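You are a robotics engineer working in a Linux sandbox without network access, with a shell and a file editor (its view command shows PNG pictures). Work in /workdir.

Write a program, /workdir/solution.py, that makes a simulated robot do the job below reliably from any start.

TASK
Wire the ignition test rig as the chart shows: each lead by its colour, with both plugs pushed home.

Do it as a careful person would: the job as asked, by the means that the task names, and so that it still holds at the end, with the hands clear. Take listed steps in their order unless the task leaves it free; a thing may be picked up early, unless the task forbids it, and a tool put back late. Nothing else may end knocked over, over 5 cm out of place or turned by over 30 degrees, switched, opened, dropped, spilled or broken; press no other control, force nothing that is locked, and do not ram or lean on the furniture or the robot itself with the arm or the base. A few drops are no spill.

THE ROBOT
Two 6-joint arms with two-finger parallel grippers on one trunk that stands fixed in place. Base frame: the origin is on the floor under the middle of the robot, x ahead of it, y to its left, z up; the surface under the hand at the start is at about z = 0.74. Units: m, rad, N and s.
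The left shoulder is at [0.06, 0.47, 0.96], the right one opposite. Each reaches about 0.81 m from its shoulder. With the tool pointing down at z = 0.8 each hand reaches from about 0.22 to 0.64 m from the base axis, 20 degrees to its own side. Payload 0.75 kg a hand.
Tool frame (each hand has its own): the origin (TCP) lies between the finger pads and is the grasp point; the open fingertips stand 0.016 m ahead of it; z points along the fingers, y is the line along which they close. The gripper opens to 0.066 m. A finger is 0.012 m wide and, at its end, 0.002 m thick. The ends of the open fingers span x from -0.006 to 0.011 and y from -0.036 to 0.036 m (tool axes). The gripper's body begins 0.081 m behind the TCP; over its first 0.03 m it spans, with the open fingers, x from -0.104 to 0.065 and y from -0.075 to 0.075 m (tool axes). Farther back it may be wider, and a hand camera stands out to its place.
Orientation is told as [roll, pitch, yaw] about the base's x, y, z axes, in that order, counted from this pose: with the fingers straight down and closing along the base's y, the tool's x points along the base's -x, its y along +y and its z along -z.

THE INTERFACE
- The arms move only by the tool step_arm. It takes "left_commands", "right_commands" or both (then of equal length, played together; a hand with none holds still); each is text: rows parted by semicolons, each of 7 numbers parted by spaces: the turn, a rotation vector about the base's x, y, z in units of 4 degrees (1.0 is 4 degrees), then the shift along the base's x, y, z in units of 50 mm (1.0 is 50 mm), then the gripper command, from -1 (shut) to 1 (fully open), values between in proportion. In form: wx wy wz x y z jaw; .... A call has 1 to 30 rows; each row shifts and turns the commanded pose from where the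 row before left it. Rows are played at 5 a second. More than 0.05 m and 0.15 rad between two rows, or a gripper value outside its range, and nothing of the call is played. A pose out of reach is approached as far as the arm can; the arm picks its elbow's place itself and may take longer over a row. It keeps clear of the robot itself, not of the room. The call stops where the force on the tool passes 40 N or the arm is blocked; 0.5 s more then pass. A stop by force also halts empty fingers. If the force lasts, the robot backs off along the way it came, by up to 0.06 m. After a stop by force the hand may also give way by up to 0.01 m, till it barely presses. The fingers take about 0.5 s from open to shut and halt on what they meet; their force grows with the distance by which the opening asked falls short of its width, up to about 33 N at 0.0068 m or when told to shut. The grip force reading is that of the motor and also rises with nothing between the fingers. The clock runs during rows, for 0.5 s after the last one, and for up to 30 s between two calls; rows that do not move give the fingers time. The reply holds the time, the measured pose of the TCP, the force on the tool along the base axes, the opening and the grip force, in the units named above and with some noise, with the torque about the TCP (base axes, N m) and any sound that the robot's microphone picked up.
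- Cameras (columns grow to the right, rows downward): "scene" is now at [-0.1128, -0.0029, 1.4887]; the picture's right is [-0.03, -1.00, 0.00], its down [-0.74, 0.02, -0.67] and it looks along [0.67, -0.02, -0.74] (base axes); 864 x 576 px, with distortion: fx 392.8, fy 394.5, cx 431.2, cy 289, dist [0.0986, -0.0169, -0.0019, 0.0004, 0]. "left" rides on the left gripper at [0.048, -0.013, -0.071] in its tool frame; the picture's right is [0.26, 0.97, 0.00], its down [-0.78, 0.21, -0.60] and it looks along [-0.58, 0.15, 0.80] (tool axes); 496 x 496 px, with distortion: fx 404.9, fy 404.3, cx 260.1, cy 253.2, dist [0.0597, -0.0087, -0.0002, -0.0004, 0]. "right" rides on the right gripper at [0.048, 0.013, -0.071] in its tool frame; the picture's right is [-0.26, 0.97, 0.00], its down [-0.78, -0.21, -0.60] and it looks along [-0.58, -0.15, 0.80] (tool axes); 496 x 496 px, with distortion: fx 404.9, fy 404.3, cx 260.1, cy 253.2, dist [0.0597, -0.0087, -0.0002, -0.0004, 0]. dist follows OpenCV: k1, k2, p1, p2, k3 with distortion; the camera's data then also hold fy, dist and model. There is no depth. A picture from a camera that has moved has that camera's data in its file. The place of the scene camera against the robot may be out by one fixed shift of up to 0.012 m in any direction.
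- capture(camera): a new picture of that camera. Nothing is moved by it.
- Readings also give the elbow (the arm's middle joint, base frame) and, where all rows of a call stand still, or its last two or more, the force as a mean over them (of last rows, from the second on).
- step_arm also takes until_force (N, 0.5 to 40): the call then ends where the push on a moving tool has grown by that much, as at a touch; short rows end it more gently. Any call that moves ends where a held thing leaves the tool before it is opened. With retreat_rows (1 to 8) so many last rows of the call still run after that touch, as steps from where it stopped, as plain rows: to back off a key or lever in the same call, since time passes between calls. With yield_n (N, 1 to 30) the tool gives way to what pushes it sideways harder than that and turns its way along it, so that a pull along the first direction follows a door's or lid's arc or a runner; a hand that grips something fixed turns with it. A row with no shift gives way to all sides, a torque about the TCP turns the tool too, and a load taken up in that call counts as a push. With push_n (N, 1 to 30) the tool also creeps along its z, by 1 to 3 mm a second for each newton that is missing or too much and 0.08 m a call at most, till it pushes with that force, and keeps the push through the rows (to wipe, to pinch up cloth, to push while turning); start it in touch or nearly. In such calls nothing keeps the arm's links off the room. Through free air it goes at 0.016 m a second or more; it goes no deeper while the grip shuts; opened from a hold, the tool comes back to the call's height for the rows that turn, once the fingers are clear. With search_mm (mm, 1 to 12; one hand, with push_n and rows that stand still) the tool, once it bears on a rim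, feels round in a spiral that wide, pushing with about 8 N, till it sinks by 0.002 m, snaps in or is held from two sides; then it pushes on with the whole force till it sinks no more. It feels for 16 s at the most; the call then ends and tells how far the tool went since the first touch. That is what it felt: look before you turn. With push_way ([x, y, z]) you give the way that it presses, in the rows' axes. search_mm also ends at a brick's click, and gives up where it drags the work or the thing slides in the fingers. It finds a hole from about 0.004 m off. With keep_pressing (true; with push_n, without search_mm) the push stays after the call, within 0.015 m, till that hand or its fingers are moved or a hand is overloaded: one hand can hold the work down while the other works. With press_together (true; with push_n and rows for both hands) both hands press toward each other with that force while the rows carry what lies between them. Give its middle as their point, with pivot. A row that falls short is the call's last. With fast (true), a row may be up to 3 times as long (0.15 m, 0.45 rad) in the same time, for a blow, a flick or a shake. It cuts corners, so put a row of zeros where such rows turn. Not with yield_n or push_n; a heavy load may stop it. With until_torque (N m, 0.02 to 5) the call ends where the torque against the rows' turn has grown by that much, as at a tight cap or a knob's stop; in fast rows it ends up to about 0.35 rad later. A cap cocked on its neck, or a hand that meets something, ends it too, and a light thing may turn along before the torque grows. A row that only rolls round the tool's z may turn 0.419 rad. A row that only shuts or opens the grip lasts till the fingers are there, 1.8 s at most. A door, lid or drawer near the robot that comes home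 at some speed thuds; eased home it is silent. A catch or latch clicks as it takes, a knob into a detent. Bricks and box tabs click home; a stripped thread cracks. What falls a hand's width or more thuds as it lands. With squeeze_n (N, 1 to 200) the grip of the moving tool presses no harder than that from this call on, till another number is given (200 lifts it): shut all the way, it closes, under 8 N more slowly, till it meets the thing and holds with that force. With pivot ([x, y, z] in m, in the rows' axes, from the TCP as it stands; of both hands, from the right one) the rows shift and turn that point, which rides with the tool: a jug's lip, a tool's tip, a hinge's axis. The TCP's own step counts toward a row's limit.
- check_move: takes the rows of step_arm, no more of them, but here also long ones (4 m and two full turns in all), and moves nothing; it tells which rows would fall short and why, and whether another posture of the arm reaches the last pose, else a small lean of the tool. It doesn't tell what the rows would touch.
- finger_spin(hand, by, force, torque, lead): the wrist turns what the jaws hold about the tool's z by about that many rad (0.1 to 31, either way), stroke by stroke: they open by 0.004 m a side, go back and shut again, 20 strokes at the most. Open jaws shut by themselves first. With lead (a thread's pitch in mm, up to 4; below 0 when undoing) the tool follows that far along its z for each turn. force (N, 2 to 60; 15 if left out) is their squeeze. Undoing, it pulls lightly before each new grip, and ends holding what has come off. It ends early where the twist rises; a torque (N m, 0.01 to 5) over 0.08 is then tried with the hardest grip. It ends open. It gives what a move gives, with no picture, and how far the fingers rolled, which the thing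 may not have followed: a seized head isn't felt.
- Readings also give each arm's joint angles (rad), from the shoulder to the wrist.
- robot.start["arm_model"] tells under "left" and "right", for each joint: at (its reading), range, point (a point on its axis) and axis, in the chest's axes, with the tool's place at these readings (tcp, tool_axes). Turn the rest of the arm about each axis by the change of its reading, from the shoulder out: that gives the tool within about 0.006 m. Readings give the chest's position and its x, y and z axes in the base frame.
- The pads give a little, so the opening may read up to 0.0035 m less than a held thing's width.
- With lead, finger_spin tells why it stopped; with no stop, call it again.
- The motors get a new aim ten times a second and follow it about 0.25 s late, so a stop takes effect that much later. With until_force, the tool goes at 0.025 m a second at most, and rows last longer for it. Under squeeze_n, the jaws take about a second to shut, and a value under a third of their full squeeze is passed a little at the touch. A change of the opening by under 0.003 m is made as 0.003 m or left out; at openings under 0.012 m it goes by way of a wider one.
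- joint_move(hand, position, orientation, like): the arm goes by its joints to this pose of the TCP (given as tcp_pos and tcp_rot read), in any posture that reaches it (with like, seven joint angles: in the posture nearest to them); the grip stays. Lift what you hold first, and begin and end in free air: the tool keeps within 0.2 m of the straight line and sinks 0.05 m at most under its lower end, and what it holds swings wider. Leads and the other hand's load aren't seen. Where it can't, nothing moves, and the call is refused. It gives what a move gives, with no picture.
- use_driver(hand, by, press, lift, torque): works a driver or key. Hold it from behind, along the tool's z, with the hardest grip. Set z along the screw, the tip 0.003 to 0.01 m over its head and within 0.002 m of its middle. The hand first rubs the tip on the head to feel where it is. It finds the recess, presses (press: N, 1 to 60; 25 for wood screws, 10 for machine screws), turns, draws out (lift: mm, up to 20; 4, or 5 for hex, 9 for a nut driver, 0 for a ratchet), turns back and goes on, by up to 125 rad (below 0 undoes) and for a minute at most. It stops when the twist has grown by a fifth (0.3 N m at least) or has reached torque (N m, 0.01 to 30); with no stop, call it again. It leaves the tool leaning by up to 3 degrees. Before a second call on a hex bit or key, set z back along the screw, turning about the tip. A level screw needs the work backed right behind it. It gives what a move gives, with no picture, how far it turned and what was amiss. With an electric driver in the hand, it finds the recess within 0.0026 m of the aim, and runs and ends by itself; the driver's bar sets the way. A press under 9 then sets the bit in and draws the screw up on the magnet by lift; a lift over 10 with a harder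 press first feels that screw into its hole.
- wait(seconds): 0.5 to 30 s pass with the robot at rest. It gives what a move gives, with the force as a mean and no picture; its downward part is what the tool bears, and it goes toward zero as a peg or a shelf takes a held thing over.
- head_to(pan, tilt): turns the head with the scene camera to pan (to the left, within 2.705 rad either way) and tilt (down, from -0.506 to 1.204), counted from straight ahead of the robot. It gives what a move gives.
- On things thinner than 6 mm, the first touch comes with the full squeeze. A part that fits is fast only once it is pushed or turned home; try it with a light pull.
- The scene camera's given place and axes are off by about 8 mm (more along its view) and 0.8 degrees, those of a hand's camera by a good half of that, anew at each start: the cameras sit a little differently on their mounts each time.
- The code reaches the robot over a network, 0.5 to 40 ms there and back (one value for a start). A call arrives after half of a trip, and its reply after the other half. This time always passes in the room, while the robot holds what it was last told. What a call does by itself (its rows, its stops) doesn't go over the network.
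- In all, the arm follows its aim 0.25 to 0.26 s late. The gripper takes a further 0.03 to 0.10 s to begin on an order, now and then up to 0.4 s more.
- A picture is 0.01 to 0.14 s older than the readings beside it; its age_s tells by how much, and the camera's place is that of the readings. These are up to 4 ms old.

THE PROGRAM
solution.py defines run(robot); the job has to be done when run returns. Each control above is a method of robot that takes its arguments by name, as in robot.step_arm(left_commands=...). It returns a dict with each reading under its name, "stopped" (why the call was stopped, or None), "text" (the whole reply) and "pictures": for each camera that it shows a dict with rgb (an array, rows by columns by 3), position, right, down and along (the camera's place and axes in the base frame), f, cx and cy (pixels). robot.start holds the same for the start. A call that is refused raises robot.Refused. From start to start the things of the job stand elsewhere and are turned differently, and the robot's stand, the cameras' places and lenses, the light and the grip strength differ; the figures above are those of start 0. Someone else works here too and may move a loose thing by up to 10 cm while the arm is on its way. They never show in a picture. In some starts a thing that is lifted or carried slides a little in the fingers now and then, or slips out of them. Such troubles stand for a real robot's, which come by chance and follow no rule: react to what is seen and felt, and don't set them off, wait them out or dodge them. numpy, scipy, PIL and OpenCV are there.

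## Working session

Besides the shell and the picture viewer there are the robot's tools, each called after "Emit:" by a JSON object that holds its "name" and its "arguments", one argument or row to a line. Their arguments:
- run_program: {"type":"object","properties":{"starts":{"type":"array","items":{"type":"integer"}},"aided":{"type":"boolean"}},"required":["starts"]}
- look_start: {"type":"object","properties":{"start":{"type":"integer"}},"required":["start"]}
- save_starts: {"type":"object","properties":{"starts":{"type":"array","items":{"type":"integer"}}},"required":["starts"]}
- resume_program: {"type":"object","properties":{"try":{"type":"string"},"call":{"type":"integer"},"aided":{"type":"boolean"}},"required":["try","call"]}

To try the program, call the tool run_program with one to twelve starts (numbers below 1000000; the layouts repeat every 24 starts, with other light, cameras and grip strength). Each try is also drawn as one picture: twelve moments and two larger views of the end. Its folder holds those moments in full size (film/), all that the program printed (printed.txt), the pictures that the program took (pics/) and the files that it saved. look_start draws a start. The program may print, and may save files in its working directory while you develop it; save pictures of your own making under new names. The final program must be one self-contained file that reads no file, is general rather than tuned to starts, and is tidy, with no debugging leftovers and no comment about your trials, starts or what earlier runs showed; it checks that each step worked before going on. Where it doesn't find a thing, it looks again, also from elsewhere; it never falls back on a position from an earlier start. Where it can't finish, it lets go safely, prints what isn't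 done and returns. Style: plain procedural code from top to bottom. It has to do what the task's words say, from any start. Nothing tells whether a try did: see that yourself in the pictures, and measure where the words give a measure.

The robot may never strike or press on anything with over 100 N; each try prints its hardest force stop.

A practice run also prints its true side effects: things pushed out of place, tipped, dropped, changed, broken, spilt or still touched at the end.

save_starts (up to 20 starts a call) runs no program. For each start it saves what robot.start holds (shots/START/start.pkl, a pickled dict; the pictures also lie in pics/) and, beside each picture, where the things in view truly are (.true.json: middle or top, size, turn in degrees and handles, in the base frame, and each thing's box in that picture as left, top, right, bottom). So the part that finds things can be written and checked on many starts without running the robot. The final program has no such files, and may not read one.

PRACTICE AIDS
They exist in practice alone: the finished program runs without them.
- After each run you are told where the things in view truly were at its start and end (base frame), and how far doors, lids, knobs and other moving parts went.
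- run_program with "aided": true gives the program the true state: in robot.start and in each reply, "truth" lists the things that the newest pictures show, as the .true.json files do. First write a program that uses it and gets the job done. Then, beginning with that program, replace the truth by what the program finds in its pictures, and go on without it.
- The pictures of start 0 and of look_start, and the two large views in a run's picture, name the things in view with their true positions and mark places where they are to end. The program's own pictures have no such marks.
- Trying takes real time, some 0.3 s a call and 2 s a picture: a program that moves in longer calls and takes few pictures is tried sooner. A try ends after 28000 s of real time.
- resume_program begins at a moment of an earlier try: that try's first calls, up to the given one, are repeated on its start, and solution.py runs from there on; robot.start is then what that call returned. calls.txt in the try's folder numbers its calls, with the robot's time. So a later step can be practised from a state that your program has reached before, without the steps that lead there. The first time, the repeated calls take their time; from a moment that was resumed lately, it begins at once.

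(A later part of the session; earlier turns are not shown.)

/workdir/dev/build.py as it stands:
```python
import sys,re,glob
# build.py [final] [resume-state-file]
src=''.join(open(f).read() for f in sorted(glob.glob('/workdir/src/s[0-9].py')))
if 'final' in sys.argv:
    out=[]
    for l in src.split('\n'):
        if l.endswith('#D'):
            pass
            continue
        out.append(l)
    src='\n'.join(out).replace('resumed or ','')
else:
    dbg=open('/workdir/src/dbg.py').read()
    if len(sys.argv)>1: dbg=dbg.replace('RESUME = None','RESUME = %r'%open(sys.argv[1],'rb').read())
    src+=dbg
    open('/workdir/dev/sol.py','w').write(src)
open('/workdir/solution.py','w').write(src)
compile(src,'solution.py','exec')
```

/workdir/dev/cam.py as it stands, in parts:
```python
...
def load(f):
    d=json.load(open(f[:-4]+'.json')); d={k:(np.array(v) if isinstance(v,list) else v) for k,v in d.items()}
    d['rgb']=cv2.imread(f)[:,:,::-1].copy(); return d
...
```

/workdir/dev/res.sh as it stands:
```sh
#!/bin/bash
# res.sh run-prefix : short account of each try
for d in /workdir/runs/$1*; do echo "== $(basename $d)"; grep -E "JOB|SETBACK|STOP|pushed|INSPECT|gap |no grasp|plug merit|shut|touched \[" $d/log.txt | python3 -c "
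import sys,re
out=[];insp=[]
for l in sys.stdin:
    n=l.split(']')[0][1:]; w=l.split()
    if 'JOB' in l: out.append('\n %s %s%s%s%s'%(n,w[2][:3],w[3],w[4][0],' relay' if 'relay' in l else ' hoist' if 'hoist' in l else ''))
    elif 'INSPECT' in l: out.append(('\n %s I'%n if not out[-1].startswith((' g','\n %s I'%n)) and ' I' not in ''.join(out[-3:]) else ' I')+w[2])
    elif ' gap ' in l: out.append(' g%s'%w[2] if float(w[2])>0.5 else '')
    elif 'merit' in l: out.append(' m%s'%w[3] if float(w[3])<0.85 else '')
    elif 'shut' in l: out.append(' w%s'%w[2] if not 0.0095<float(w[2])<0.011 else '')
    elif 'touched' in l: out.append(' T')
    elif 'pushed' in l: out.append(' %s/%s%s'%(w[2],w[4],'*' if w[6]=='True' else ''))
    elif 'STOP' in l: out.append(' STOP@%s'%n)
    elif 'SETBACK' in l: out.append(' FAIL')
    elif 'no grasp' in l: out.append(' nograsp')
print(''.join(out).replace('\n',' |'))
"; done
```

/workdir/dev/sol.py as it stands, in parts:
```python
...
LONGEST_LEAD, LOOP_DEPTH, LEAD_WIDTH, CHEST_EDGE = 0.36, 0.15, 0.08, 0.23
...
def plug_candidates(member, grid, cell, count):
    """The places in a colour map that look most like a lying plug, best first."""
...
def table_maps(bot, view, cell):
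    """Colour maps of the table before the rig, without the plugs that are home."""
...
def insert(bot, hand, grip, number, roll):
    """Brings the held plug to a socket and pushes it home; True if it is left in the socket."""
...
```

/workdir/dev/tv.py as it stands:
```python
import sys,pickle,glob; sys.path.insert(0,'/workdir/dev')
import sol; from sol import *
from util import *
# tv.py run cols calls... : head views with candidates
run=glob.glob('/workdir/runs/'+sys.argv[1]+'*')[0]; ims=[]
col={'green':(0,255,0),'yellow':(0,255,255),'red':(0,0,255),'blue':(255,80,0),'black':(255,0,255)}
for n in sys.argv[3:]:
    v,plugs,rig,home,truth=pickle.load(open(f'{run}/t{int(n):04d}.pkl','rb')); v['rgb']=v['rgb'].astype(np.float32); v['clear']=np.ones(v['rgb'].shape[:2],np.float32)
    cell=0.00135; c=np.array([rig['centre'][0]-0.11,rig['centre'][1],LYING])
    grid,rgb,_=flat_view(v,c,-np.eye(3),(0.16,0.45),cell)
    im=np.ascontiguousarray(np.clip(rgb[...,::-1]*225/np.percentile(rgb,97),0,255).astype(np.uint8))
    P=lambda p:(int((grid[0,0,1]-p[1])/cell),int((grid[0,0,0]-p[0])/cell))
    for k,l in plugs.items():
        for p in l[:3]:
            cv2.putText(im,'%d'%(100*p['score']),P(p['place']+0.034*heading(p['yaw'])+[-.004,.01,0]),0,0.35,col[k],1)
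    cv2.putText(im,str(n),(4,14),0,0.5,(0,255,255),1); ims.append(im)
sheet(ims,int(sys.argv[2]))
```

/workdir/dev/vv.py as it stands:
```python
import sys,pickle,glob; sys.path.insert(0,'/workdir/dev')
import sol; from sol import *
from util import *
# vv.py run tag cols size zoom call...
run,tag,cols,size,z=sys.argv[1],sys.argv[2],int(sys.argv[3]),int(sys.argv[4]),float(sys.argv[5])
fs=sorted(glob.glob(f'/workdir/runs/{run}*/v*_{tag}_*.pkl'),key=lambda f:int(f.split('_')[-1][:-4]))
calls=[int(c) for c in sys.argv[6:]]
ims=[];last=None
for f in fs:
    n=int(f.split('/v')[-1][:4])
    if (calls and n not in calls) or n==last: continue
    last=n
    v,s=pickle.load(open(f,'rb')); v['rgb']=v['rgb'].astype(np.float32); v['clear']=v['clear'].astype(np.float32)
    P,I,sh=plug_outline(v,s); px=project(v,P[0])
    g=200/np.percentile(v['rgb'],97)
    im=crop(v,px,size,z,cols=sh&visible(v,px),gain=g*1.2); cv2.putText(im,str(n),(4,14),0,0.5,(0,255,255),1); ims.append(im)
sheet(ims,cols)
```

Emit:
{"name": "run_program", "arguments": {
  "starts": [49,60,67,69,71,75]
}}

```text
start 49: the program ran to its end; ended at 933 s after 874 calls; force stops 0; side effects: none; picture: runs/041_start49/film.png
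truly, at the start (base frame, m): green test lead middle [0.269, 0.166, 0.743]; green bullet plug middle [0.356, 0.199, 0.746], turned -92.0 degrees; green bullet plug middle [0.354, 0.129, 0.746], turned -92.0 degrees; yellow test lead middle [0.367, 0.389, 0.743]; yellow bullet plug middle [0.428, 0.46, 0.746], turned -63.0 degrees; yellow bullet plug middle [0.46, 0.397, 0.746], turned -63.0 degrees; red test lead middle [0.306, -0.159, 0.743]; red bullet plug middle [0.408, -0.146, 0.746], turned -102.0 degrees; red bullet plug middle [0.393, -0.214, 0.746], turned -102.0 degrees; blue test lead middle [0.362, 0.221, 0.743]; blue bullet plug middle [0.455, 0.216, 0.746], turned -115.0 degrees; blue bullet plug middle [0.426, 0.153, 0.746], turned -115.0 degrees; black test lead middle [0.372, 0.062, 0.743]; black bullet plug middle [0.456, 0.104, 0.746], turned -86.0 degrees; black bullet plug middle [0.461, 0.034, 0.746], turned -86.0 degrees
truly, at the end (base frame, m): green test lead middle [0.413, 0.373, 0.754]; green bullet plug middle [0.497, 0.42, 0.766], turned -89.0 degrees; green bullet plug middle [0.497, 0.324, 0.766], turned -90.0 degrees; yellow test lead middle [0.412, 0.227, 0.756]; yellow bullet plug middle [0.497, 0.276, 0.766], turned -89.0 degrees; yellow bullet plug middle [0.497, 0.178, 0.766], turned -90.0 degrees; red test lead middle [0.412, 0.035, 0.753]; red bullet plug middle [0.497, 0.13, 0.766], turned -89.0 degrees; red bullet plug middle [0.497, -0.06, 0.766], turned -90.0 degrees; blue test lead middle [0.412, 0.034, 0.757]; blue bullet plug middle [0.497, 0.082, 0.766], turned -90.0 degrees; blue bullet plug middle [0.497, -0.012, 0.766], turned -90.0 degrees; black test lead middle [0.413, -0.157, 0.753]; black bullet plug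 middle [0.497, -0.108, 0.766], turned -90.0 degrees; black bullet plug middle [0.497, -0.205, 0.766], turned -90.0 degrees
All five leads are wired and every plug is home.
failed 4 calls 874

start 60: the program ran to its end; ended at 1009 s after 967 calls; force stops 0; side effects: none; picture: runs/041_start60/film.png
truly, at the start (base frame, m): green test lead middle [0.269, -0.001, 0.743]; green bullet plug middle [0.359, 0.026, 0.746], turned -96.0 degrees; green bullet plug middle [0.352, -0.044, 0.746], turned -96.0 degrees; yellow test lead middle [0.272, 0.204, 0.743]; yellow bullet plug middle [0.355, 0.248, 0.746], turned -84.0 degrees; yellow bullet plug middle [0.362, 0.179, 0.746], turned -84.0 degrees; red test lead middle [0.258, -0.286, 0.743]; red bullet plug middle [0.359, -0.299, 0.746], turned -118.0 degrees; red bullet plug middle [0.327, -0.361, 0.746], turned -118.0 degrees; blue test lead middle [0.302, -0.167, 0.743]; blue bullet plug middle [0.354, -0.087, 0.746], turned -59.0 degrees; blue bullet plug middle [0.406, -0.181, 0.746], turned -81.0 degrees; black test lead middle [0.296, -0.181, 0.744]; black bullet plug middle [0.382, -0.145, 0.746], turned -90.0 degrees; black bullet plug middle [0.382, -0.215, 0.746], turned -90.0 degrees
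truly, at the end (base frame, m): green test lead middle [0.363, 0.221, 0.755]; green bullet plug middle [0.447, 0.27, 0.766], turned -89.0 degrees; green bullet plug middle [0.447, 0.174, 0.766], turned -90.0 degrees; yellow test lead middle [0.363, 0.078, 0.755]; yellow bullet plug middle [0.447, 0.126, 0.766], turned -90.0 degrees; yellow bullet plug middle [0.447, 0.028, 0.766], turned -90.0 degrees; red test lead middle [0.362, -0.114, 0.753]; red bullet plug middle [0.447, -0.02, 0.766], turned -90.0 degrees; red bullet plug middle [0.447, -0.21, 0.766], turned -90.0 degrees; blue test lead middle [0.362, -0.114, 0.756]; blue bullet plug middle [0.447, -0.068, 0.766], turned -90.0 degrees; blue bullet plug middle [0.447, -0.162, 0.766], turned -90.0 degrees; black test lead middle [0.362, -0.306, 0.76]; black bullet plug middle [0.447, -0.355, 0.766], turned 90.0 degrees; black bullet plug middle [0.447, -0.258, 0.766], turned 90.0 degrees
All five leads are wired and every plug is home.
failed 3 calls 967

start 67: the program ran to its end; ended at 1160 s after 1005 calls; force stops 1, the hardest at 40 N; side effects: none; picture: runs/041_start67/film.png
truly, at the start (base frame, m): green test lead middle [0.281, 0.12, 0.743]; green bullet plug middle [0.374, 0.131, 0.746], turned -106.0 degrees; green bullet plug middle [0.354, 0.063, 0.746], turned -106.0 degrees; yellow test lead middle [0.286, 0.206, 0.743]; yellow bullet plug middle [0.362, 0.258, 0.746], turned -77.0 degrees; yellow bullet plug middle [0.379, 0.19, 0.746], turned -78.0 degrees; red test lead middle [0.271, -0.261, 0.743]; red bullet plug middle [0.373, -0.248, 0.746], turned -103.0 degrees; red bullet plug middle [0.358, -0.316, 0.746], turned -103.0 degrees; blue test lead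 middle [0.313, -0.04, 0.743]; blue bullet plug middle [0.404, -0.018, 0.746], turned -98.0 degrees; blue bullet plug middle [0.394, -0.087, 0.746], turned -98.0 degrees; black test lead middle [0.32, -0.177, 0.743]; black bullet plug middle [0.399, -0.127, 0.746], turned -80.0 degrees; black bullet plug middle [0.411, -0.196, 0.746], turned -80.0 degrees; wiring chart middle [0.74, 0.062, 0.873], turned -89.0 degrees
truly, at the end (base frame, m): green test lead middle [0.363, 0.221, 0.754]; green bullet plug middle [0.447, 0.27, 0.766], turned -89.0 degrees; green bullet plug middle [0.447, 0.174, 0.766], turned -90.0 degrees; yellow test lead middle [0.362, 0.077, 0.756]; yellow bullet plug middle [0.447, 0.126, 0.766], turned -90.0 degrees; yellow bullet plug middle [0.447, 0.028, 0.766], turned -90.0 degrees; red test lead middle [0.362, -0.114, 0.753]; red bullet plug middle [0.447, -0.02, 0.766], turned -89.0 degrees; red bullet plug middle [0.447, -0.21, 0.766], turned -90.0 degrees; blue test lead middle [0.362, -0.116, 0.757]; blue bullet plug middle [0.447, -0.068, 0.766], turned -90.0 degrees; blue bullet plug middle [0.447, -0.162, 0.766], turned -90.0 degrees; black test lead middle [0.363, -0.306, 0.753]; black bullet plug middle [0.447, -0.258, 0.766], turned -90.0 degrees; black bullet plug middle [0.447, -0.355, 0.766], turned -91.0 degrees
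All five leads are wired and every plug is home.
failed 8 calls 1005

start 69: the program ran to its end; ended at 1007 s after 930 calls; force stops 0; side effects: none; picture: runs/041_start69/film.png
truly, at the start (base frame, m): green test lead middle [0.356, 0.26, 0.743]; green bullet plug middle [0.449, 0.261, 0.746], turned -111.0 degrees; green bullet plug middle [0.424, 0.196, 0.746], turned -111.0 degrees; yellow test lead middle [0.334, 0.405, 0.743]; yellow bullet plug middle [0.409, 0.461, 0.746], turned -76.0 degrees; yellow bullet plug middle [0.427, 0.393, 0.746], turned -76.0 degrees; red test lead middle [0.357, -0.132, 0.743]; red bullet plug middle [0.452, -0.095, 0.746], turned -89.0 degrees; red bullet plug middle [0.454, -0.165, 0.746], turned -89.0 degrees; blue test lead middle [0.354, 0.074, 0.743]; blue bullet plug middle [0.424, 0.133, 0.746], turned -69.0 degrees; blue bullet plug middle [0.449, 0.068, 0.746], turned -69.0 degrees; black test lead middle [0.258, -0.003, 0.743]; black bullet plug middle [0.345, 0.03, 0.746], turned -91.0 degrees; black bullet plug middle [0.344, -0.039, 0.746], turned -91.0 degrees; wiring chart middle [0.76, -0.002, 0.873], turned -82.0 degrees
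truly, at the end (base frame, m): green test lead middle [0.413, 0.373, 0.755]; green bullet plug middle [0.497, 0.324, 0.766], turned 90.0 degrees; green bullet plug middle [0.497, 0.42, 0.766], turned 90.0 degrees; yellow test lead middle [0.412, 0.226, 0.756]; yellow bullet plug middle [0.497, 0.276, 0.766], turned -90.0 degrees; yellow bullet plug middle [0.497, 0.178, 0.766], turned -90.0 degrees; red test lead middle [0.412, 0.036, 0.753]; red bullet plug middle [0.497, 0.13, 0.766], turned -90.0 degrees; red bullet plug middle [0.497, -0.06, 0.766], turned -90.0 degrees; blue test lead middle [0.412, 0.039, 0.756]; blue bullet plug middle [0.497, 0.082, 0.766], turned -90.0 degrees; blue bullet plug middle [0.497, -0.012, 0.766], turned -90.0 degrees; black test lead middle [0.413, -0.155, 0.754]; black bullet plug middle [0.497, -0.108, 0.766], turned -90.0 degrees; black bullet plug middle [0.497, -0.205, 0.766], turned -90.0 degrees
All five leads are wired and every plug is home.
failed 4 calls 930

start 71: the program ran to its end; ended at 1020 s after 913 calls; force stops 0; side effects: none; picture: runs/041_start71/film.png
truly, at the start (base frame, m): green test lead middle [0.32, 0.115, 0.743]; green bullet plug middle [0.408, 0.146, 0.746], turned -93.0 degrees; green bullet plug middle [0.404, 0.076, 0.746], turned -93.0 degrees; yellow test lead middle [0.305, 0.318, 0.743]; yellow bullet plug middle [0.391, 0.355, 0.746], turned -89.0 degrees; yellow bullet plug middle [0.392, 0.285, 0.746], turned -89.0 degrees; red test lead middle [0.257, -0.21, 0.743]; red bullet plug middle [0.357, -0.235, 0.746], turned -124.0 degrees; red bullet plug middle [0.318, -0.293, 0.746], turned -124.0 degrees; blue test lead middle [0.314, -0.021,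 0.743]; blue bullet plug middle [0.401, 0.012, 0.746], turned -91.0 degrees; blue bullet plug middle [0.399, -0.058, 0.746], turned -91.0 degrees; black test lead middle [0.33, -0.179, 0.743]; black bullet plug middle [0.394, -0.143, 0.746], turned -63.0 degrees; black bullet plug middle [0.426, -0.205, 0.746], turned -63.0 degrees
truly, at the end (base frame, m): green test lead middle [0.413, 0.271, 0.754]; green bullet plug middle [0.497, 0.32, 0.766], turned -90.0 degrees; green bullet plug middle [0.497, 0.224, 0.766], turned -90.0 degrees; yellow test lead middle [0.412, 0.127, 0.756]; yellow bullet plug middle [0.497, 0.176, 0.766], turned -90.0 degrees; yellow bullet plug middle [0.497, 0.078, 0.766], turned -90.0 degrees; red test lead middle [0.412, -0.064, 0.753]; red bullet plug middle [0.497, 0.03, 0.766], turned -89.0 degrees; red bullet plug middle [0.497, -0.16, 0.766], turned -90.0 degrees; blue test lead middle [0.412, -0.065, 0.757]; blue bullet plug middle [0.497, -0.018, 0.766], turned -90.0 degrees; blue bullet plug middle [0.497, -0.112, 0.766], turned -90.0 degrees; black test lead middle [0.427, -0.272, 0.763]; black bullet plug middle [0.497, -0.305, 0.766], turned -90.0 degrees; black bullet plug middle [0.497, -0.208, 0.766], turned -90.0 degrees
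All five leads are wired and every plug is home.
failed 4 calls 913

start 75: the program ran to its end; ended at 897 s after 854 calls; force stops 0; side effects: none; picture: runs/041_start75/film.png
truly, at the start (base frame, m): green test lead middle [0.257, 0.031, 0.743]; green bullet plug middle [0.334, 0.084, 0.746], turned -77.0 degrees; green bullet plug middle [0.349, 0.016, 0.746], turned -78.0 degrees; yellow test lead middle [0.344, 0.343, 0.743]; yellow bullet plug middle [0.435, 0.364, 0.746], turned -100.0 degrees; yellow bullet plug middle [0.423, 0.295, 0.746], turned -100.0 degrees; red test lead middle [0.369, -0.224, 0.743]; red bullet plug middle [0.469, -0.244, 0.746], turned -120.0 degrees; red bullet plug middle [0.434, -0.303, 0.746], turned -121.0 degrees; blue test lead middle [0.335, 0.099, 0.743]; blue bullet plug middle [0.422, 0.133, 0.746], turned -91.0 degrees; blue bullet plug middle [0.421, 0.063, 0.746], turned -91.0 degrees; black test lead middle [0.362, -0.073, 0.745]; black bullet plug middle [0.436, -0.068, 0.747], turned 106.0 degrees; black bullet plug middle [0.415, -0.139, 0.746], turned 28.0 degrees
truly, at the end (base frame, m): green test lead middle [0.413, 0.272, 0.753]; green bullet plug middle [0.497, 0.32, 0.766], turned -89.0 degrees; green bullet plug middle [0.497, 0.224, 0.766], turned -90.0 degrees; yellow test lead middle [0.413, 0.126, 0.755]; yellow bullet plug middle [0.497, 0.176, 0.766], turned -90.0 degrees; yellow bullet plug middle [0.497, 0.078, 0.766], turned -90.0 degrees; red test lead middle [0.412, -0.064, 0.754]; red bullet plug middle [0.497, 0.03, 0.766], turned -89.0 degrees; red bullet plug middle [0.497, -0.16, 0.766], turned -91.0 degrees; blue test lead middle [0.412, -0.067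, 0.758]; blue bullet plug middle [0.497, -0.018, 0.766], turned -89.0 degrees; blue bullet plug middle [0.497, -0.112, 0.766], turned -90.0 degrees; black test lead middle [0.42, -0.256, 0.766]; black bullet plug middle [0.497, -0.208, 0.766], turned 90.0 degrees; black bullet plug middle [0.497, -0.305, 0.766], turned 90.0 degrees
All five leads are wired and every plug is home.
failed 2 calls 854
```

```bash
cd /workdir; python3 dev/build.py final; dev/res.sh 041 | fold -w 220; grep -h "JOB drop" runs/041*/log.txt | tr '\n' ' '
```

```text
== 041_start49
 | 37 bla9r hoist | 65 dro0x FAIL | 72 gre1l hoist | 99 dro0x FAIL | 106 blu6l | 128 dro0x FAIL | 138 blu6l T STOP@194 18/12.1* | 200 blu5l | 225 dro0x FAIL | 236 yel3l T 18/12.3* | 299 yel2l T 20/12.3* | 361 gre1l T 18/
11.9* | 423 gre0l T 20/12.0* | 487 blu5l T 18/12.2* | 551 red4r relay | 592 red4l T 20/12.3* | 654 red7r T 18/12.4* | 722 bla8r T 18/12.1* | 784 bla9r T 20/12.1* | 842 I0 I1 I2 I3 I4 I5 I6 I7 I8 I9
== 041_start60
 | 36 gre0l hoist | 85 bla9r hoist | 107 dro0x FAIL | 114 bla8r hoist | 137 dro0x FAIL | 160 bla9r hoist m0.83 | 204 blu5r T 20/12.4* | 266 blu6r T 8/1.2 T 18/12.1* | 357 red4r | 381 dro0x FAIL | 391 red4r T 16/12.3* | 4
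52 red7r T 18/12.1* | 513 yel3l T 18/12.3* | 573 yel2l T 20/12.2* | 636 gre1l T 8/0.0 T 20/12.9* | 725 gre0l T 20/12.4* | 786 bla8r T 18/12.3* | 845 bla9r T 8/0.8 T 20/12.3* | 933 I0 I1 I2 I3 I4 I5 I6 I7 I8 I9
== 041_start67
 | 36 bla9r hoist m0.79 | 62 dro0x FAIL | 72 gre0l hoist | 101 dro0x FAIL | 111 blu6r | 134 dro0x FAIL | 143 blu6r T 20/12.5* | 210 blu5r T 18/12.2* | 269 red4r T 18/12.2* | 334 red7r T 16/12.5* | 393 yel3l T 18/12.3* | 
456 yel2l T 18/12.2* | 520 gre1l T 18/12.2* | 581 gre0l T 18/12.0* | 643 bla8r | 664 dro0x FAIL | 689 bla8r hoist m0.47 FAIL | 701 bla9r hoist | 745 bla9r STOP@764 w0.0143 FAIL | 769 bla8r m0.47 FAIL | 794 bla8r hoist m0
.48 FAIL | 803 bla8r hoist | 849 bla8r T 20/12.5* | 911 bla9r T 20/12.3* | 970 I0 I1 I2 I3 I4 I5 I6 I7 I8 I9
== 041_start69
 | 36 bla9r hoist | 64 dro0x FAIL | 71 gre1l hoist | 94 dro0x FAIL | 101 gre0l hoist | 126 dro0x FAIL | 149 gre0l hoist m0.70 | 173 dro0x FAIL | 180 gre0l hoist | 225 blu6r T 16/12.2* | 286 blu5l T 16/12.1* | 352 yel3l T
 18/12.4* | 415 yel2l T 18/12.1* | 477 gre1l T 18/12.3* | 540 gre0l T 20/12.0* | 607 red4r relay | 645 red4l T 18/12.4* | 712 red7r T 16/12.2* | 777 bla8r T 14/12.2* | 838 bla9r T 16/11.9* | 897 I0 I1 I2 I3 I4 I5 I6 I7 I
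8 I9
== 041_start71
 | 37 gre0l hoist | 61 dro0x FAIL | 68 gre0l hoist | 115 bla8r hoist | 142 dro0x FAIL | 152 bla9r hoist | 173 dro0x FAIL | 196 bla8r hoist m0.75 m0.48 FAIL | 221 bla9r hoist | 267 blu6r T 18/12.0* | 329 blu5r T 16/12.3* 
| 393 yel3l T 18/12.2* | 457 yel2l T 18/12.4* | 519 red4r T 18/12.8* | 584 red7r T 18/12.7* | 643 gre1l T 20/12.1* | 706 gre0l T 18/12.4* | 765 bla8r T 16/12.2* | 823 bla9r T 20/12.3* | 881 I0 I1 I2 I3 I4 I5 I6 I7 I8 I9
== 041_start75
 | 37 bla8r hoist | 85 gre1l hoist | 107 dro0x FAIL | 114 gre0l hoist | 166 red7r hoist | 189 dro0x FAIL | 196 red4r T 18/12.6* | 259 red7r T 16/12.2* | 322 blu6r T 20/12.6* | 384 blu5r T 18/12.0* | 448 bla8r T 18/12.5* 
| 508 bla9r T 20/11.8* | 571 yel3l T 16/12.5* | 635 yel2l T 18/12.2* | 698 gre1l T 18/12.3* | 760 gre0l T 18/12.6* | 822 I0 I1 I2 I3 I4 I5 I6 I7 I8 I9
[65] JOB drop 0 x [446.5, -338.8, 921.0] [99] JOB drop 0 x [454.2, 553.4, 1029.5] [128] JOB drop 0 x [421.0, 67.2, 798.5] [225] JOB drop 0 x [429.0, 118.4, 801.6] [107] JOB drop 0 x [352.3, -222.5, 950.0] [137] JOB drop 0 x [359.2, -304.4, 1078.5] [381] JOB drop 0 x [370.5, -139.0, 795.9] [62] JOB drop 0 x [320.5, -460.6, 825.8] [101] JOB drop 0 x [309.3, 399.2, 826.1] [134] JOB drop 0 x [372.8, -107.1, 804.6] [664] JOB drop 0 x [333.1, -358.2, 800.7] [64] JOB drop 0 x [437.5, -300.9, 917.6] [94] JOB drop 0 x [438.2, 367.9, 1080.8] [126] JOB drop 0 x [446.5, 593.0, 930.3] [173] JOB drop 0 x [433.7, 595.2, 1075.8] [61] JOB drop 0 x [382.2, 149.6, 885.4] [142] JOB drop 0 x [372.9, -348.6, 817.1] [173] JOB drop 0 x [344.3, -277.0, 900.3] [107] JOB drop 0 x [342.1, 12.9, 966.0] [189] JOB drop 0 x [407.1, -273.7, 926.1] 
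```

```bash
cd /workdir; awk -F'[][]' '$2>=745 && $2<=769' runs/041_start67/log.txt | grep -v option | cut -c1-190; python3 dev/vv.py 041_start67 plug 3 300 1.3 $(ls runs/041_start67 | grep -E "^v07(4|5|6|7)._plug" | cut -c3-5 | tr '\n' ' '); cp dev/a.png dev/b.png;  python3 dev/tv.py 041_start67 2 689 745 769 803; python3 - <<'EOF'
import cv2,numpy as np
a,b=cv2.imread('/workdir/dev/a.png'),cv2.imread('/workdir/dev/b.png')
w=max(a.shape[1],b.shape[1]); p=lambda i:np.pad(i,((0,0),(0,w-i.shape[1]),(0,0)))
cv2.imwrite('/workdir/dev/a.png',np.vstack([p(a),p(b)]))
EOF
```

```text
[745] JOB black 9 right lean 0.45 roll -0.15 from [342.2, -341.3, 746.0] yaw 0.00 score 0.63 cost 1.2 
[749]   plug merit 1.14 [341.9, -339.9, 745.6] [-0. -0.]
[749]   crowding [np.float64(0.0), np.float64(0.0), np.float64(0.0), np.float64(0.0), np.float64(0.0), np.float64(0.0)] along 0.0 nose True
[754]   plug merit 1.18 [341.3, -340.7, 746.0] [0.01 0.  ]
[755]     creep [2.6, 2.0, 19.1] pressed 0.0 force -1
[756]     creep [1.7, 2.3, 14.7] pressed 0.0 force -1
[757]     creep [0.9, 0.9, 9.8] pressed 0.0 force -2
[758]     creep [-0.3, 0.6, 5.7] pressed 0.0 force -1
[759]     creep [-1.3, -0.6, 3.2] pressed 0.0 force -3
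[760]     creep [-2.7, -1.7, 1.9] pressed 0.0 force -12
[761]     creep [-3.1, -1.9, -0.1] pressed 1.0 force -24
[762]     creep [-2.9, -1.8, -0.3] pressed 2.0 force -31
[764] STOP right stopped in row 1 (right hand): the force on the tool passed its limit at 40 N (the readings are from after the stop); the commanded pose is now the measured one [337.5, -342
[764]   shut 0.0143 seen [341.3, -340.7, 745.6] grasp [339.3, -342.9, 746.0]
[766] SETBACK
[769] JOB black 8 right lean 0.45 roll -0.0 from [247.7, -336.8, 746.0] yaw 3.01 score 0.58 cost 1.4 
```

View /workdir/dev/a.png

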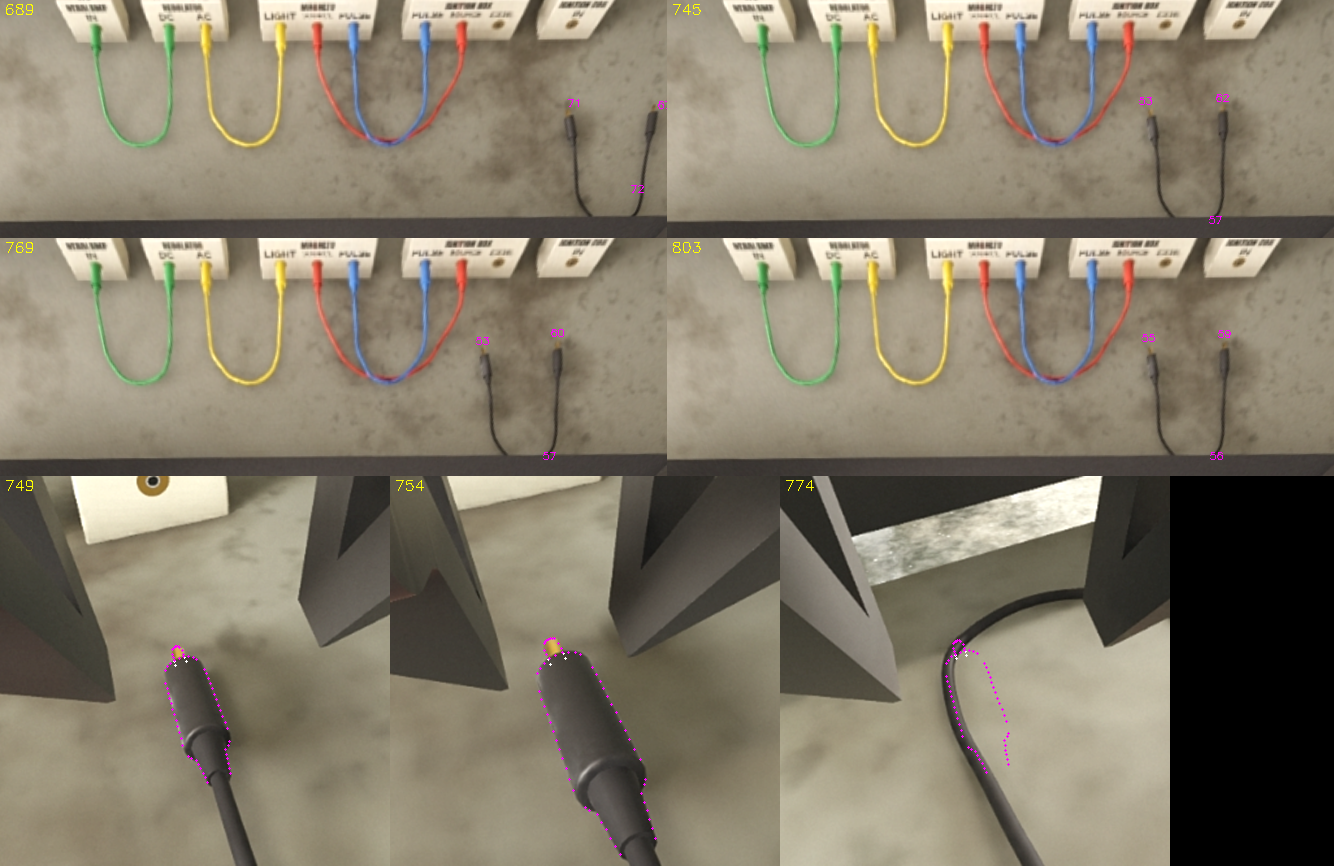

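```bash
cd /workdir; python3 dev/build.py; cat > dev/t41.py <<'EOF'
import sys,pickle,glob; sys.path.insert(0,'/workdir/dev')
from sol import *
n=0; out=[]
for f in sorted(glob.glob('/workdir/runs/041*/t0*.pkl')+glob.glob('/workdir/runs/03[78]*/t00*.pkl')):
    view,plugs,rig,home,_=pickle.load(open(f,'rb'))
    if 'black' not in plugs or len(plugs['black'])<2: continue
    view['rgb']=view['rgb'].astype(np.float32); view['clear']=np.ones(view['rgb'].shape[:2],np.float32)
    grid,maps=table_maps({'rig':rig,'home':home},view,0.0015)
    want=2-len({8,9}&home)
    hidden=grid[...,0]<=max(CHEST_EDGE,rig['centre'][0]-0.32)
    a=plug_candidates(maps['black'],grid,0.0015,4); b=plug_candidates(np.maximum(maps['black'],hidden),grid,0.0015,4)
    n+=1
    m=lambda c:c[want-1]['score']-(c[want]['score'] if len(c)>want else 0.2)
    out.append((m(a),m(b)))
    if min(m(a),m(b))<0.1:
        s=lambda c:' '.join('(%d,%d,%.1f)%.2f'%(p['place'][0]*1000,p['place'][1]*1000,p['yaw'],p['score']) for p in c[:3])
        print(f[14:-4],want,s(a),'->',s(b))
print(n,np.percentile(out,[5,25,50],axis=0).round(2))
EOF
python3 dev/t41.py; python3 dev/build.py final
```

```text
037_start28/t0037 2 (406,-125,-0.7)0.91 (370,-180,-0.5)0.72 (340,-159,2.5)0.54 -> (406,-125,-0.7)0.91 (370,-180,-0.5)0.72 (178,-588,-1.4)0.64
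037_start29/t0037 2 (426,-119,0.1)0.73 (435,-188,0.1)0.67 (302,-152,-2.4)0.49 -> (426,-119,0.1)0.73 (435,-188,0.1)0.67 (170,-584,-1.4)0.64
037_start29/t0082 2 (426,-119,0.1)0.74 (435,-188,0.1)0.68 (302,-150,-2.4)0.49 -> (426,-119,0.1)0.74 (435,-188,0.1)0.68 (170,-584,-1.4)0.64
037_start32/t0037 2 (482,-180,0.3)0.95 (501,-246,0.3)0.74 (417,-261,-3.0)0.51 -> (482,-180,0.3)0.95 (501,-246,0.3)0.74 (227,-625,-1.4)0.64
037_start32/t0084 2 (482,-180,0.3)0.94 (501,-246,0.3)0.73 (417,-261,-3.0)0.50 -> (482,-180,0.3)0.94 (501,-246,0.3)0.73 (227,-625,-1.4)0.64
037_start34/t0037 2 (426,-187,0.0)0.85 (418,-118,0.0)0.68 (340,-114,3.0)0.54 -> (426,-187,0.0)0.85 (418,-118,0.0)0.68 (174,-588,-1.4)0.64
037_start34/t0085 2 (426,-187,0.0)0.86 (418,-118,0.0)0.68 (340,-114,3.0)0.54 -> (426,-187,0.0)0.86 (418,-118,0.0)0.68 (174,-588,-1.4)0.64
037_start41/t0037 2 (454,-205,0.1)0.72 (449,-132,0.3)0.68 (400,-145,-2.9)0.43 -> (454,-205,0.1)0.72 (449,-132,0.3)0.68 (224,-634,-1.4)0.64
037_start41/t0080 2 (455,-205,0.1)0.72 (449,-132,0.3)0.67 (400,-145,-2.9)0.44 -> (455,-205,0.1)0.72 (449,-132,0.3)0.67 (224,-634,-1.4)0.64
038_start25/t0037 2 (457,35,0.0)0.80 (451,106,0.1)0.69 (371,23,-2.9)0.51 -> (457,35,0.0)0.80 (451,106,0.1)0.69 (172,-486,-1.4)0.64
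038_start26/t0037 2 (353,-69,0.5)0.63 (384,-130,0.5)0.61 (273,-178,-3.0)0.46 -> (177,-580,-1.4)0.64 (177,611,1.4)0.64 (215,-588,0.1)0.64
038_start26/t0083 2 (353,-69,0.5)0.63 (384,-130,0.5)0.62 (273,-178,-3.0)0.46 -> (177,-580,-1.4)0.64 (177,611,1.4)0.64 (215,-588,0.1)0.64
038_start31/t0037 2 (464,-153,0.1)0.67 (453,-85,0.1)0.57 (324,-138,2.0)0.45 -> (464,-153,0.1)0.67 (180,-579,-1.4)0.64 (180,613,1.4)0.64
038_start31/t0083 2 (464,-153,0.1)0.67 (452,-85,0.1)0.60 (324,-138,2.0)0.44 -> (464,-153,0.1)0.67 (180,-579,-1.4)0.64 (180,613,1.4)0.64
038_start43/t0036 2 (408,-197,0.1)0.85 (398,-127,0.3)0.72 (288,-212,3.0)0.52 -> (408,-197,0.1)0.85 (398,-127,0.3)0.72 (123,-638,-1.4)0.64
038_start46/t0037 2 (476,-252,-0.1)0.73 (488,-183,-0.1)0.71 (379,-242,-3.1)0.61 -> (476,-252,-0.1)0.73 (488,-183,-0.1)0.71 (230,-645,-1.4)0.64
038_start46/t0077 2 (457,-396,0.1)0.74 (443,-330,0.0)0.67 (370,-407,-2.9)0.51 -> (457,-396,0.1)0.74 (443,-330,0.0)0.67 (230,-645,-1.4)0.64
038_start64/t0083 2 (406,-344,0.0)0.73 (397,-272,0.0)0.67 (319,-350,-2.9)0.50 -> (406,-344,0.0)0.73 (397,-272,0.0)0.67 (177,-585,-1.4)0.64
041_start49/t0037 2 (451,103,0.0)0.72 (460,36,0.1)0.62 (371,22,-2.9)0.50 -> (451,103,0.0)0.72 (172,-487,-1.4)0.64 (172,705,1.4)0.64
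041_start49/t0072 2 (404,-334,1.2)0.76 (382,-296,0.8)0.66 (383,-380,0.8)0.52 -> (404,-334,1.2)0.76 (382,-296,0.8)0.66 (172,-487,-1.4)0.64
041_start49/t0106 2 (404,-334,1.2)0.76 (382,-296,0.8)0.68 (383,-380,0.8)0.52 -> (404,-334,1.2)0.76 (382,-296,0.8)0.68 (172,-487,-1.4)0.64
041_start49/t0138 2 (406,-332,1.0)0.75 (382,-296,0.8)0.67 (383,-380,0.8)0.52 -> (406,-332,1.0)0.75 (382,-296,0.8)0.67 (172,-487,-1.4)0.64
041_start49/t0200 2 (406,-332,1.0)0.75 (382,-296,0.8)0.66 (383,-380,0.8)0.52 -> (406,-332,1.0)0.75 (382,-296,0.8)0.66 (172,-487,-1.4)0.64
041_start49/t0236 2 (406,-332,1.0)0.77 (382,-296,0.8)0.67 (383,-380,0.8)0.52 -> (406,-332,1.0)0.77 (382,-296,0.8)0.67 (172,-487,-1.4)0.64
041_start49/t0299 2 (404,-334,1.2)0.77 (382,-296,0.8)0.67 (383,-380,0.8)0.52 -> (404,-334,1.2)0.77 (382,-296,0.8)0.67 (172,-487,-1.4)0.64
041_start49/t0361 2 (406,-332,1.0)0.76 (382,-296,0.8)0.67 (383,-380,0.8)0.52 -> (406,-332,1.0)0.76 (382,-296,0.8)0.67 (172,-487,-1.4)0.64
041_start49/t0423 2 (406,-332,1.0)0.75 (382,-296,0.8)0.67 (383,-380,0.8)0.52 -> (406,-332,1.0)0.75 (382,-296,0.8)0.67 (172,-487,-1.4)0.64
041_start49/t0487 2 (406,-332,1.0)0.76 (382,-296,0.8)0.68 (383,-380,0.8)0.52 -> (406,-332,1.0)0.76 (382,-296,0.8)0.68 (172,-487,-1.4)0.64
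041_start49/t0551 2 (404,-334,1.2)0.76 (382,-296,0.8)0.66 (383,-380,0.8)0.52 -> (404,-334,1.2)0.76 (382,-296,0.8)0.66 (172,-487,-1.4)0.64
041_start49/t0592 2 (406,-332,1.0)0.75 (382,-296,0.8)0.66 (383,-380,0.8)0.51 -> (406,-332,1.0)0.75 (382,-296,0.8)0.66 (172,-487,-1.4)0.64
041_start49/t0654 2 (406,-332,1.0)0.76 (382,-296,0.8)0.65 (383,-380,0.8)0.52 -> (406,-332,1.0)0.76 (382,-296,0.8)0.65 (172,-487,-1.4)0.64
041_start49/t0722 2 (404,-334,1.2)0.76 (382,-296,0.8)0.66 (383,-380,0.8)0.52 -> (404,-334,1.2)0.76 (382,-296,0.8)0.66 (172,-487,-1.4)0.64
041_start60/t0036 2 (390,-220,0.0)0.74 (390,-151,0.0)0.72 (312,-142,2.9)0.51 -> (390,-220,0.0)0.74 (390,-151,0.0)0.72 (135,-646,-1.4)0.64
041_start60/t0085 2 (388,-220,0.0)0.74 (390,-151,0.0)0.72 (313,-142,2.9)0.51 -> (388,-220,0.0)0.74 (390,-151,0.0)0.72 (135,-646,-1.4)0.64
041_start60/t0114 2 (331,-225,0.7)0.69 (313,-178,0.5)0.66 (244,-280,-2.7)0.53 -> (331,-225,0.7)0.69 (313,-178,0.5)0.66 (135,-646,-1.4)0.64
041_start60/t0160 2 (325,-271,-0.5)0.77 (244,-295,3.0)0.51 (307,-301,-0.1)0.50 -> (325,-271,-0.5)0.77 (135,-646,-1.4)0.64 (135,545,1.4)0.64
041_start60/t0452 2 (348,-507,0.0)0.88 (360,-436,0.0)0.74 (253,-430,-3.1)0.52 -> (348,-507,0.0)0.88 (360,-436,0.0)0.74 (135,-646,-1.4)0.64
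041_start60/t0725 2 (349,-507,0.0)0.88 (360,-436,0.0)0.74 (253,-430,-3.1)0.52 -> (349,-507,0.0)0.88 (360,-436,0.0)0.74 (135,-646,-1.4)0.64
041_start67/t0036 2 (411,-194,0.3)0.60 (396,-125,0.3)0.54 (289,-210,3.0)0.53 -> (124,-636,-1.4)0.64 (124,555,1.4)0.64 (216,-644,0.1)0.64
041_start67/t0072 2 (343,-471,0.0)0.71 (343,-381,0.1)0.59 (249,-462,3.0)0.56 -> (343,-471,0.0)0.71 (124,-636,-1.4)0.64 (124,555,1.4)0.64
041_start67/t0111 2 (343,-471,0.0)0.70 (343,-381,0.1)0.59 (249,-462,3.0)0.56 -> (343,-471,0.0)0.70 (124,-636,-1.4)0.64 (124,555,1.4)0.64
041_start67/t0143 2 (343,-471,0.0)0.69 (343,-381,0.1)0.57 (249,-462,3.0)0.56 -> (343,-471,0.0)0.69 (124,-636,-1.4)0.64 (124,555,1.4)0.64
041_start67/t0210 2 (343,-471,0.0)0.70 (249,-462,3.0)0.55 (255,-389,-3.0)0.54 -> (343,-471,0.0)0.70 (124,-636,-1.4)0.64 (124,555,1.4)0.64
041_start67/t0269 2 (343,-471,0.0)0.70 (343,-381,0.1)0.56 (249,-462,3.0)0.56 -> (343,-471,0.0)0.70 (124,-636,-1.4)0.64 (124,555,1.4)0.64
041_start67/t0334 2 (343,-471,0.0)0.69 (343,-381,0.1)0.56 (249,-462,3.0)0.55 -> (343,-471,0.0)0.69 (124,-636,-1.4)0.64 (124,555,1.4)0.64
041_start67/t0393 2 (343,-471,0.0)0.70 (343,-381,0.1)0.58 (249,-462,3.0)0.55 -> (343,-471,0.0)0.70 (124,-636,-1.4)0.64 (124,555,1.4)0.64
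041_start67/t0456 2 (343,-471,0.0)0.69 (343,-381,0.1)0.56 (249,-462,3.0)0.55 -> (343,-471,0.0)0.69 (124,-636,-1.4)0.64 (124,555,1.4)0.64
041_start67/t0520 2 (343,-471,0.0)0.68 (343,-381,0.1)0.60 (249,-462,3.0)0.55 -> (343,-471,0.0)0.68 (124,-636,-1.4)0.64 (124,555,1.4)0.64
041_start67/t0581 2 (343,-471,0.0)0.70 (343,-381,0.1)0.58 (249,-462,3.0)0.55 -> (343,-471,0.0)0.70 (124,-636,-1.4)0.64 (124,555,1.4)0.64
041_start67/t0643 2 (343,-471,0.0)0.70 (343,-381,0.1)0.61 (249,-462,3.0)0.56 -> (343,-471,0.0)0.70 (124,-636,-1.4)0.64 (124,555,1.4)0.64
041_start67/t0689 2 (342,-468,-0.1)0.85 (244,-374,-2.9)0.59 (247,-452,2.9)0.56 -> (342,-468,-0.1)0.85 (124,-636,-1.4)0.64 (124,555,1.4)0.64
041_start67/t0701 2 (342,-468,-0.1)0.84 (244,-374,-2.9)0.58 (247,-452,2.9)0.55 -> (342,-468,-0.1)0.84 (124,-636,-1.4)0.64 (124,555,1.4)0.64
041_start67/t0745 2 (342,-341,0.0)0.63 (244,-335,3.0)0.57 (339,-245,0.3)0.54 -> (124,-636,-1.4)0.64 (124,555,1.4)0.64 (216,-644,0.1)0.64
041_start67/t0769 2 (345,-342,0.0)0.61 (247,-336,3.0)0.58 (334,-246,0.1)0.54 -> (124,-636,-1.4)0.64 (124,555,1.4)0.64 (216,-644,0.1)0.64
041_start67/t0794 2 (345,-342,0.0)0.60 (249,-336,3.0)0.56 (339,-245,0.1)0.54 -> (124,-636,-1.4)0.64 (124,555,1.4)0.64 (216,-644,0.1)0.64
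041_start67/t0803 2 (343,-342,0.0)0.60 (247,-336,3.0)0.57 (339,-245,0.1)0.56 -> (124,-636,-1.4)0.64 (124,555,1.4)0.64 (216,-644,0.1)0.64
041_start67/t0849 2 (246,-321,-3.1)0.57 (340,-261,0.0)0.52 (349,-312,0.1)0.51 -> (124,-636,-1.4)0.64 (124,555,1.4)0.64 (216,-644,0.1)0.64
041_start69/t0036 2 (339,-40,0.0)0.91 (336,26,-0.1)0.68 (243,-37,3.0)0.52 -> (339,-40,0.0)0.91 (336,26,-0.1)0.68 (168,-489,-1.4)0.64
041_start69/t0071 2 (406,-283,1.0)0.88 (384,-235,0.8)0.72 (358,-354,-2.2)0.55 -> (406,-283,1.0)0.88 (384,-235,0.8)0.72 (168,-489,-1.4)0.64
041_start69/t0101 2 (406,-283,1.0)0.88 (384,-235,0.8)0.73 (357,-355,-2.2)0.55 -> (406,-283,1.0)0.88 (384,-235,0.8)0.73 (168,-489,-1.4)0.64
041_start69/t0149 2 (406,-283,1.0)0.88 (384,-235,0.8)0.73 (358,-354,-2.2)0.55 -> (406,-283,1.0)0.88 (384,-235,0.8)0.73 (168,-489,-1.4)0.64
041_start69/t0180 2 (406,-283,1.0)0.89 (384,-235,0.8)0.73 (357,-355,-2.2)0.55 -> (406,-283,1.0)0.89 (384,-235,0.8)0.73 (168,-489,-1.4)0.64
041_start69/t0225 2 (406,-283,1.0)0.87 (384,-235,0.8)0.72 (357,-355,-2.2)0.55 -> (406,-283,1.0)0.87 (384,-235,0.8)0.72 (168,-489,-1.4)0.64
041_start69/t0286 2 (406,-283,1.0)0.88 (384,-235,0.8)0.72 (358,-354,-2.2)0.55 -> (406,-283,1.0)0.88 (384,-235,0.8)0.72 (168,-489,-1.4)0.64
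041_start69/t0352 2 (406,-283,1.0)0.88 (384,-235,0.8)0.72 (357,-355,-2.2)0.55 -> (406,-283,1.0)0.88 (384,-235,0.8)0.72 (168,-489,-1.4)0.64
041_start69/t0415 2 (406,-283,1.0)0.88 (384,-235,0.8)0.73 (358,-354,-2.2)0.55 -> (406,-283,1.0)0.88 (384,-235,0.8)0.73 (168,-489,-1.4)0.64
041_start69/t0477 2 (406,-283,1.0)0.88 (384,-235,0.8)0.72 (358,-354,-2.2)0.54 -> (406,-283,1.0)0.88 (384,-235,0.8)0.72 (168,-489,-1.4)0.64
041_start69/t0540 2 (406,-283,1.0)0.89 (384,-235,0.8)0.74 (357,-355,-2.2)0.55 -> (406,-283,1.0)0.89 (384,-235,0.8)0.74 (168,-489,-1.4)0.64
041_start69/t0607 2 (406,-283,1.0)0.88 (384,-235,0.8)0.74 (358,-354,-2.2)0.55 -> (406,-283,1.0)0.88 (384,-235,0.8)0.74 (168,-489,-1.4)0.64
041_start69/t0645 2 (406,-283,1.0)0.89 (384,-235,0.8)0.72 (358,-354,-2.2)0.55 -> (406,-283,1.0)0.89 (384,-235,0.8)0.72 (168,-489,-1.4)0.64
041_start69/t0712 2 (406,-283,1.0)0.88 (384,-235,0.8)0.71 (357,-355,-2.2)0.55 -> (406,-283,1.0)0.88 (384,-235,0.8)0.71 (168,-489,-1.4)0.64
041_start69/t0777 2 (406,-283,1.0)0.89 (384,-235,0.8)0.73 (358,-354,-2.2)0.54 -> (406,-283,1.0)0.89 (384,-235,0.8)0.73 (168,-489,-1.4)0.64
041_start71/t0037 2 (396,-138,0.5)0.70 (365,-218,-0.4)0.68 (330,-206,2.9)0.52 -> (396,-138,0.5)0.70 (365,-218,-0.4)0.68 (179,-585,-1.4)0.64
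041_start71/t0068 2 (396,-138,0.5)0.70 (365,-218,-0.4)0.64 (330,-206,2.9)0.53 -> (396,-138,0.5)0.70 (179,-585,-1.4)0.64 (179,606,1.4)0.64
041_start71/t0115 2 (396,-138,0.5)0.73 (368,-219,-0.4)0.66 (333,-207,2.9)0.52 -> (396,-138,0.5)0.73 (368,-219,-0.4)0.66 (179,-585,-1.4)0.64
041_start71/t0152 2 (341,-269,1.7)0.96 (332,-338,-2.0)0.73 (299,-357,-0.4)0.60 -> (341,-269,1.7)0.96 (332,-338,-2.0)0.73 (179,-585,-1.4)0.64
041_start71/t0196 2 (360,-269,1.4)0.95 (332,-336,-2.2)0.68 (312,-345,-2.9)0.54 -> (360,-269,1.4)0.95 (332,-336,-2.2)0.68 (179,-585,-1.4)0.64
041_start71/t0221 2 (360,-269,1.4)0.94 (332,-336,-2.2)0.68 (312,-345,-2.9)0.54 -> (360,-269,1.4)0.94 (332,-336,-2.2)0.68 (179,-585,-1.4)0.64
041_start75/t0037 2 (412,-133,-1.0)0.97 (433,-61,0.3)0.66 (382,-87,2.2)0.56 -> (412,-133,-1.0)0.97 (433,-61,0.3)0.66 (169,-579,-1.4)0.64
128 [[0.01 0.  ]
 [0.14 0.02]
 [0.18 0.08]]
```

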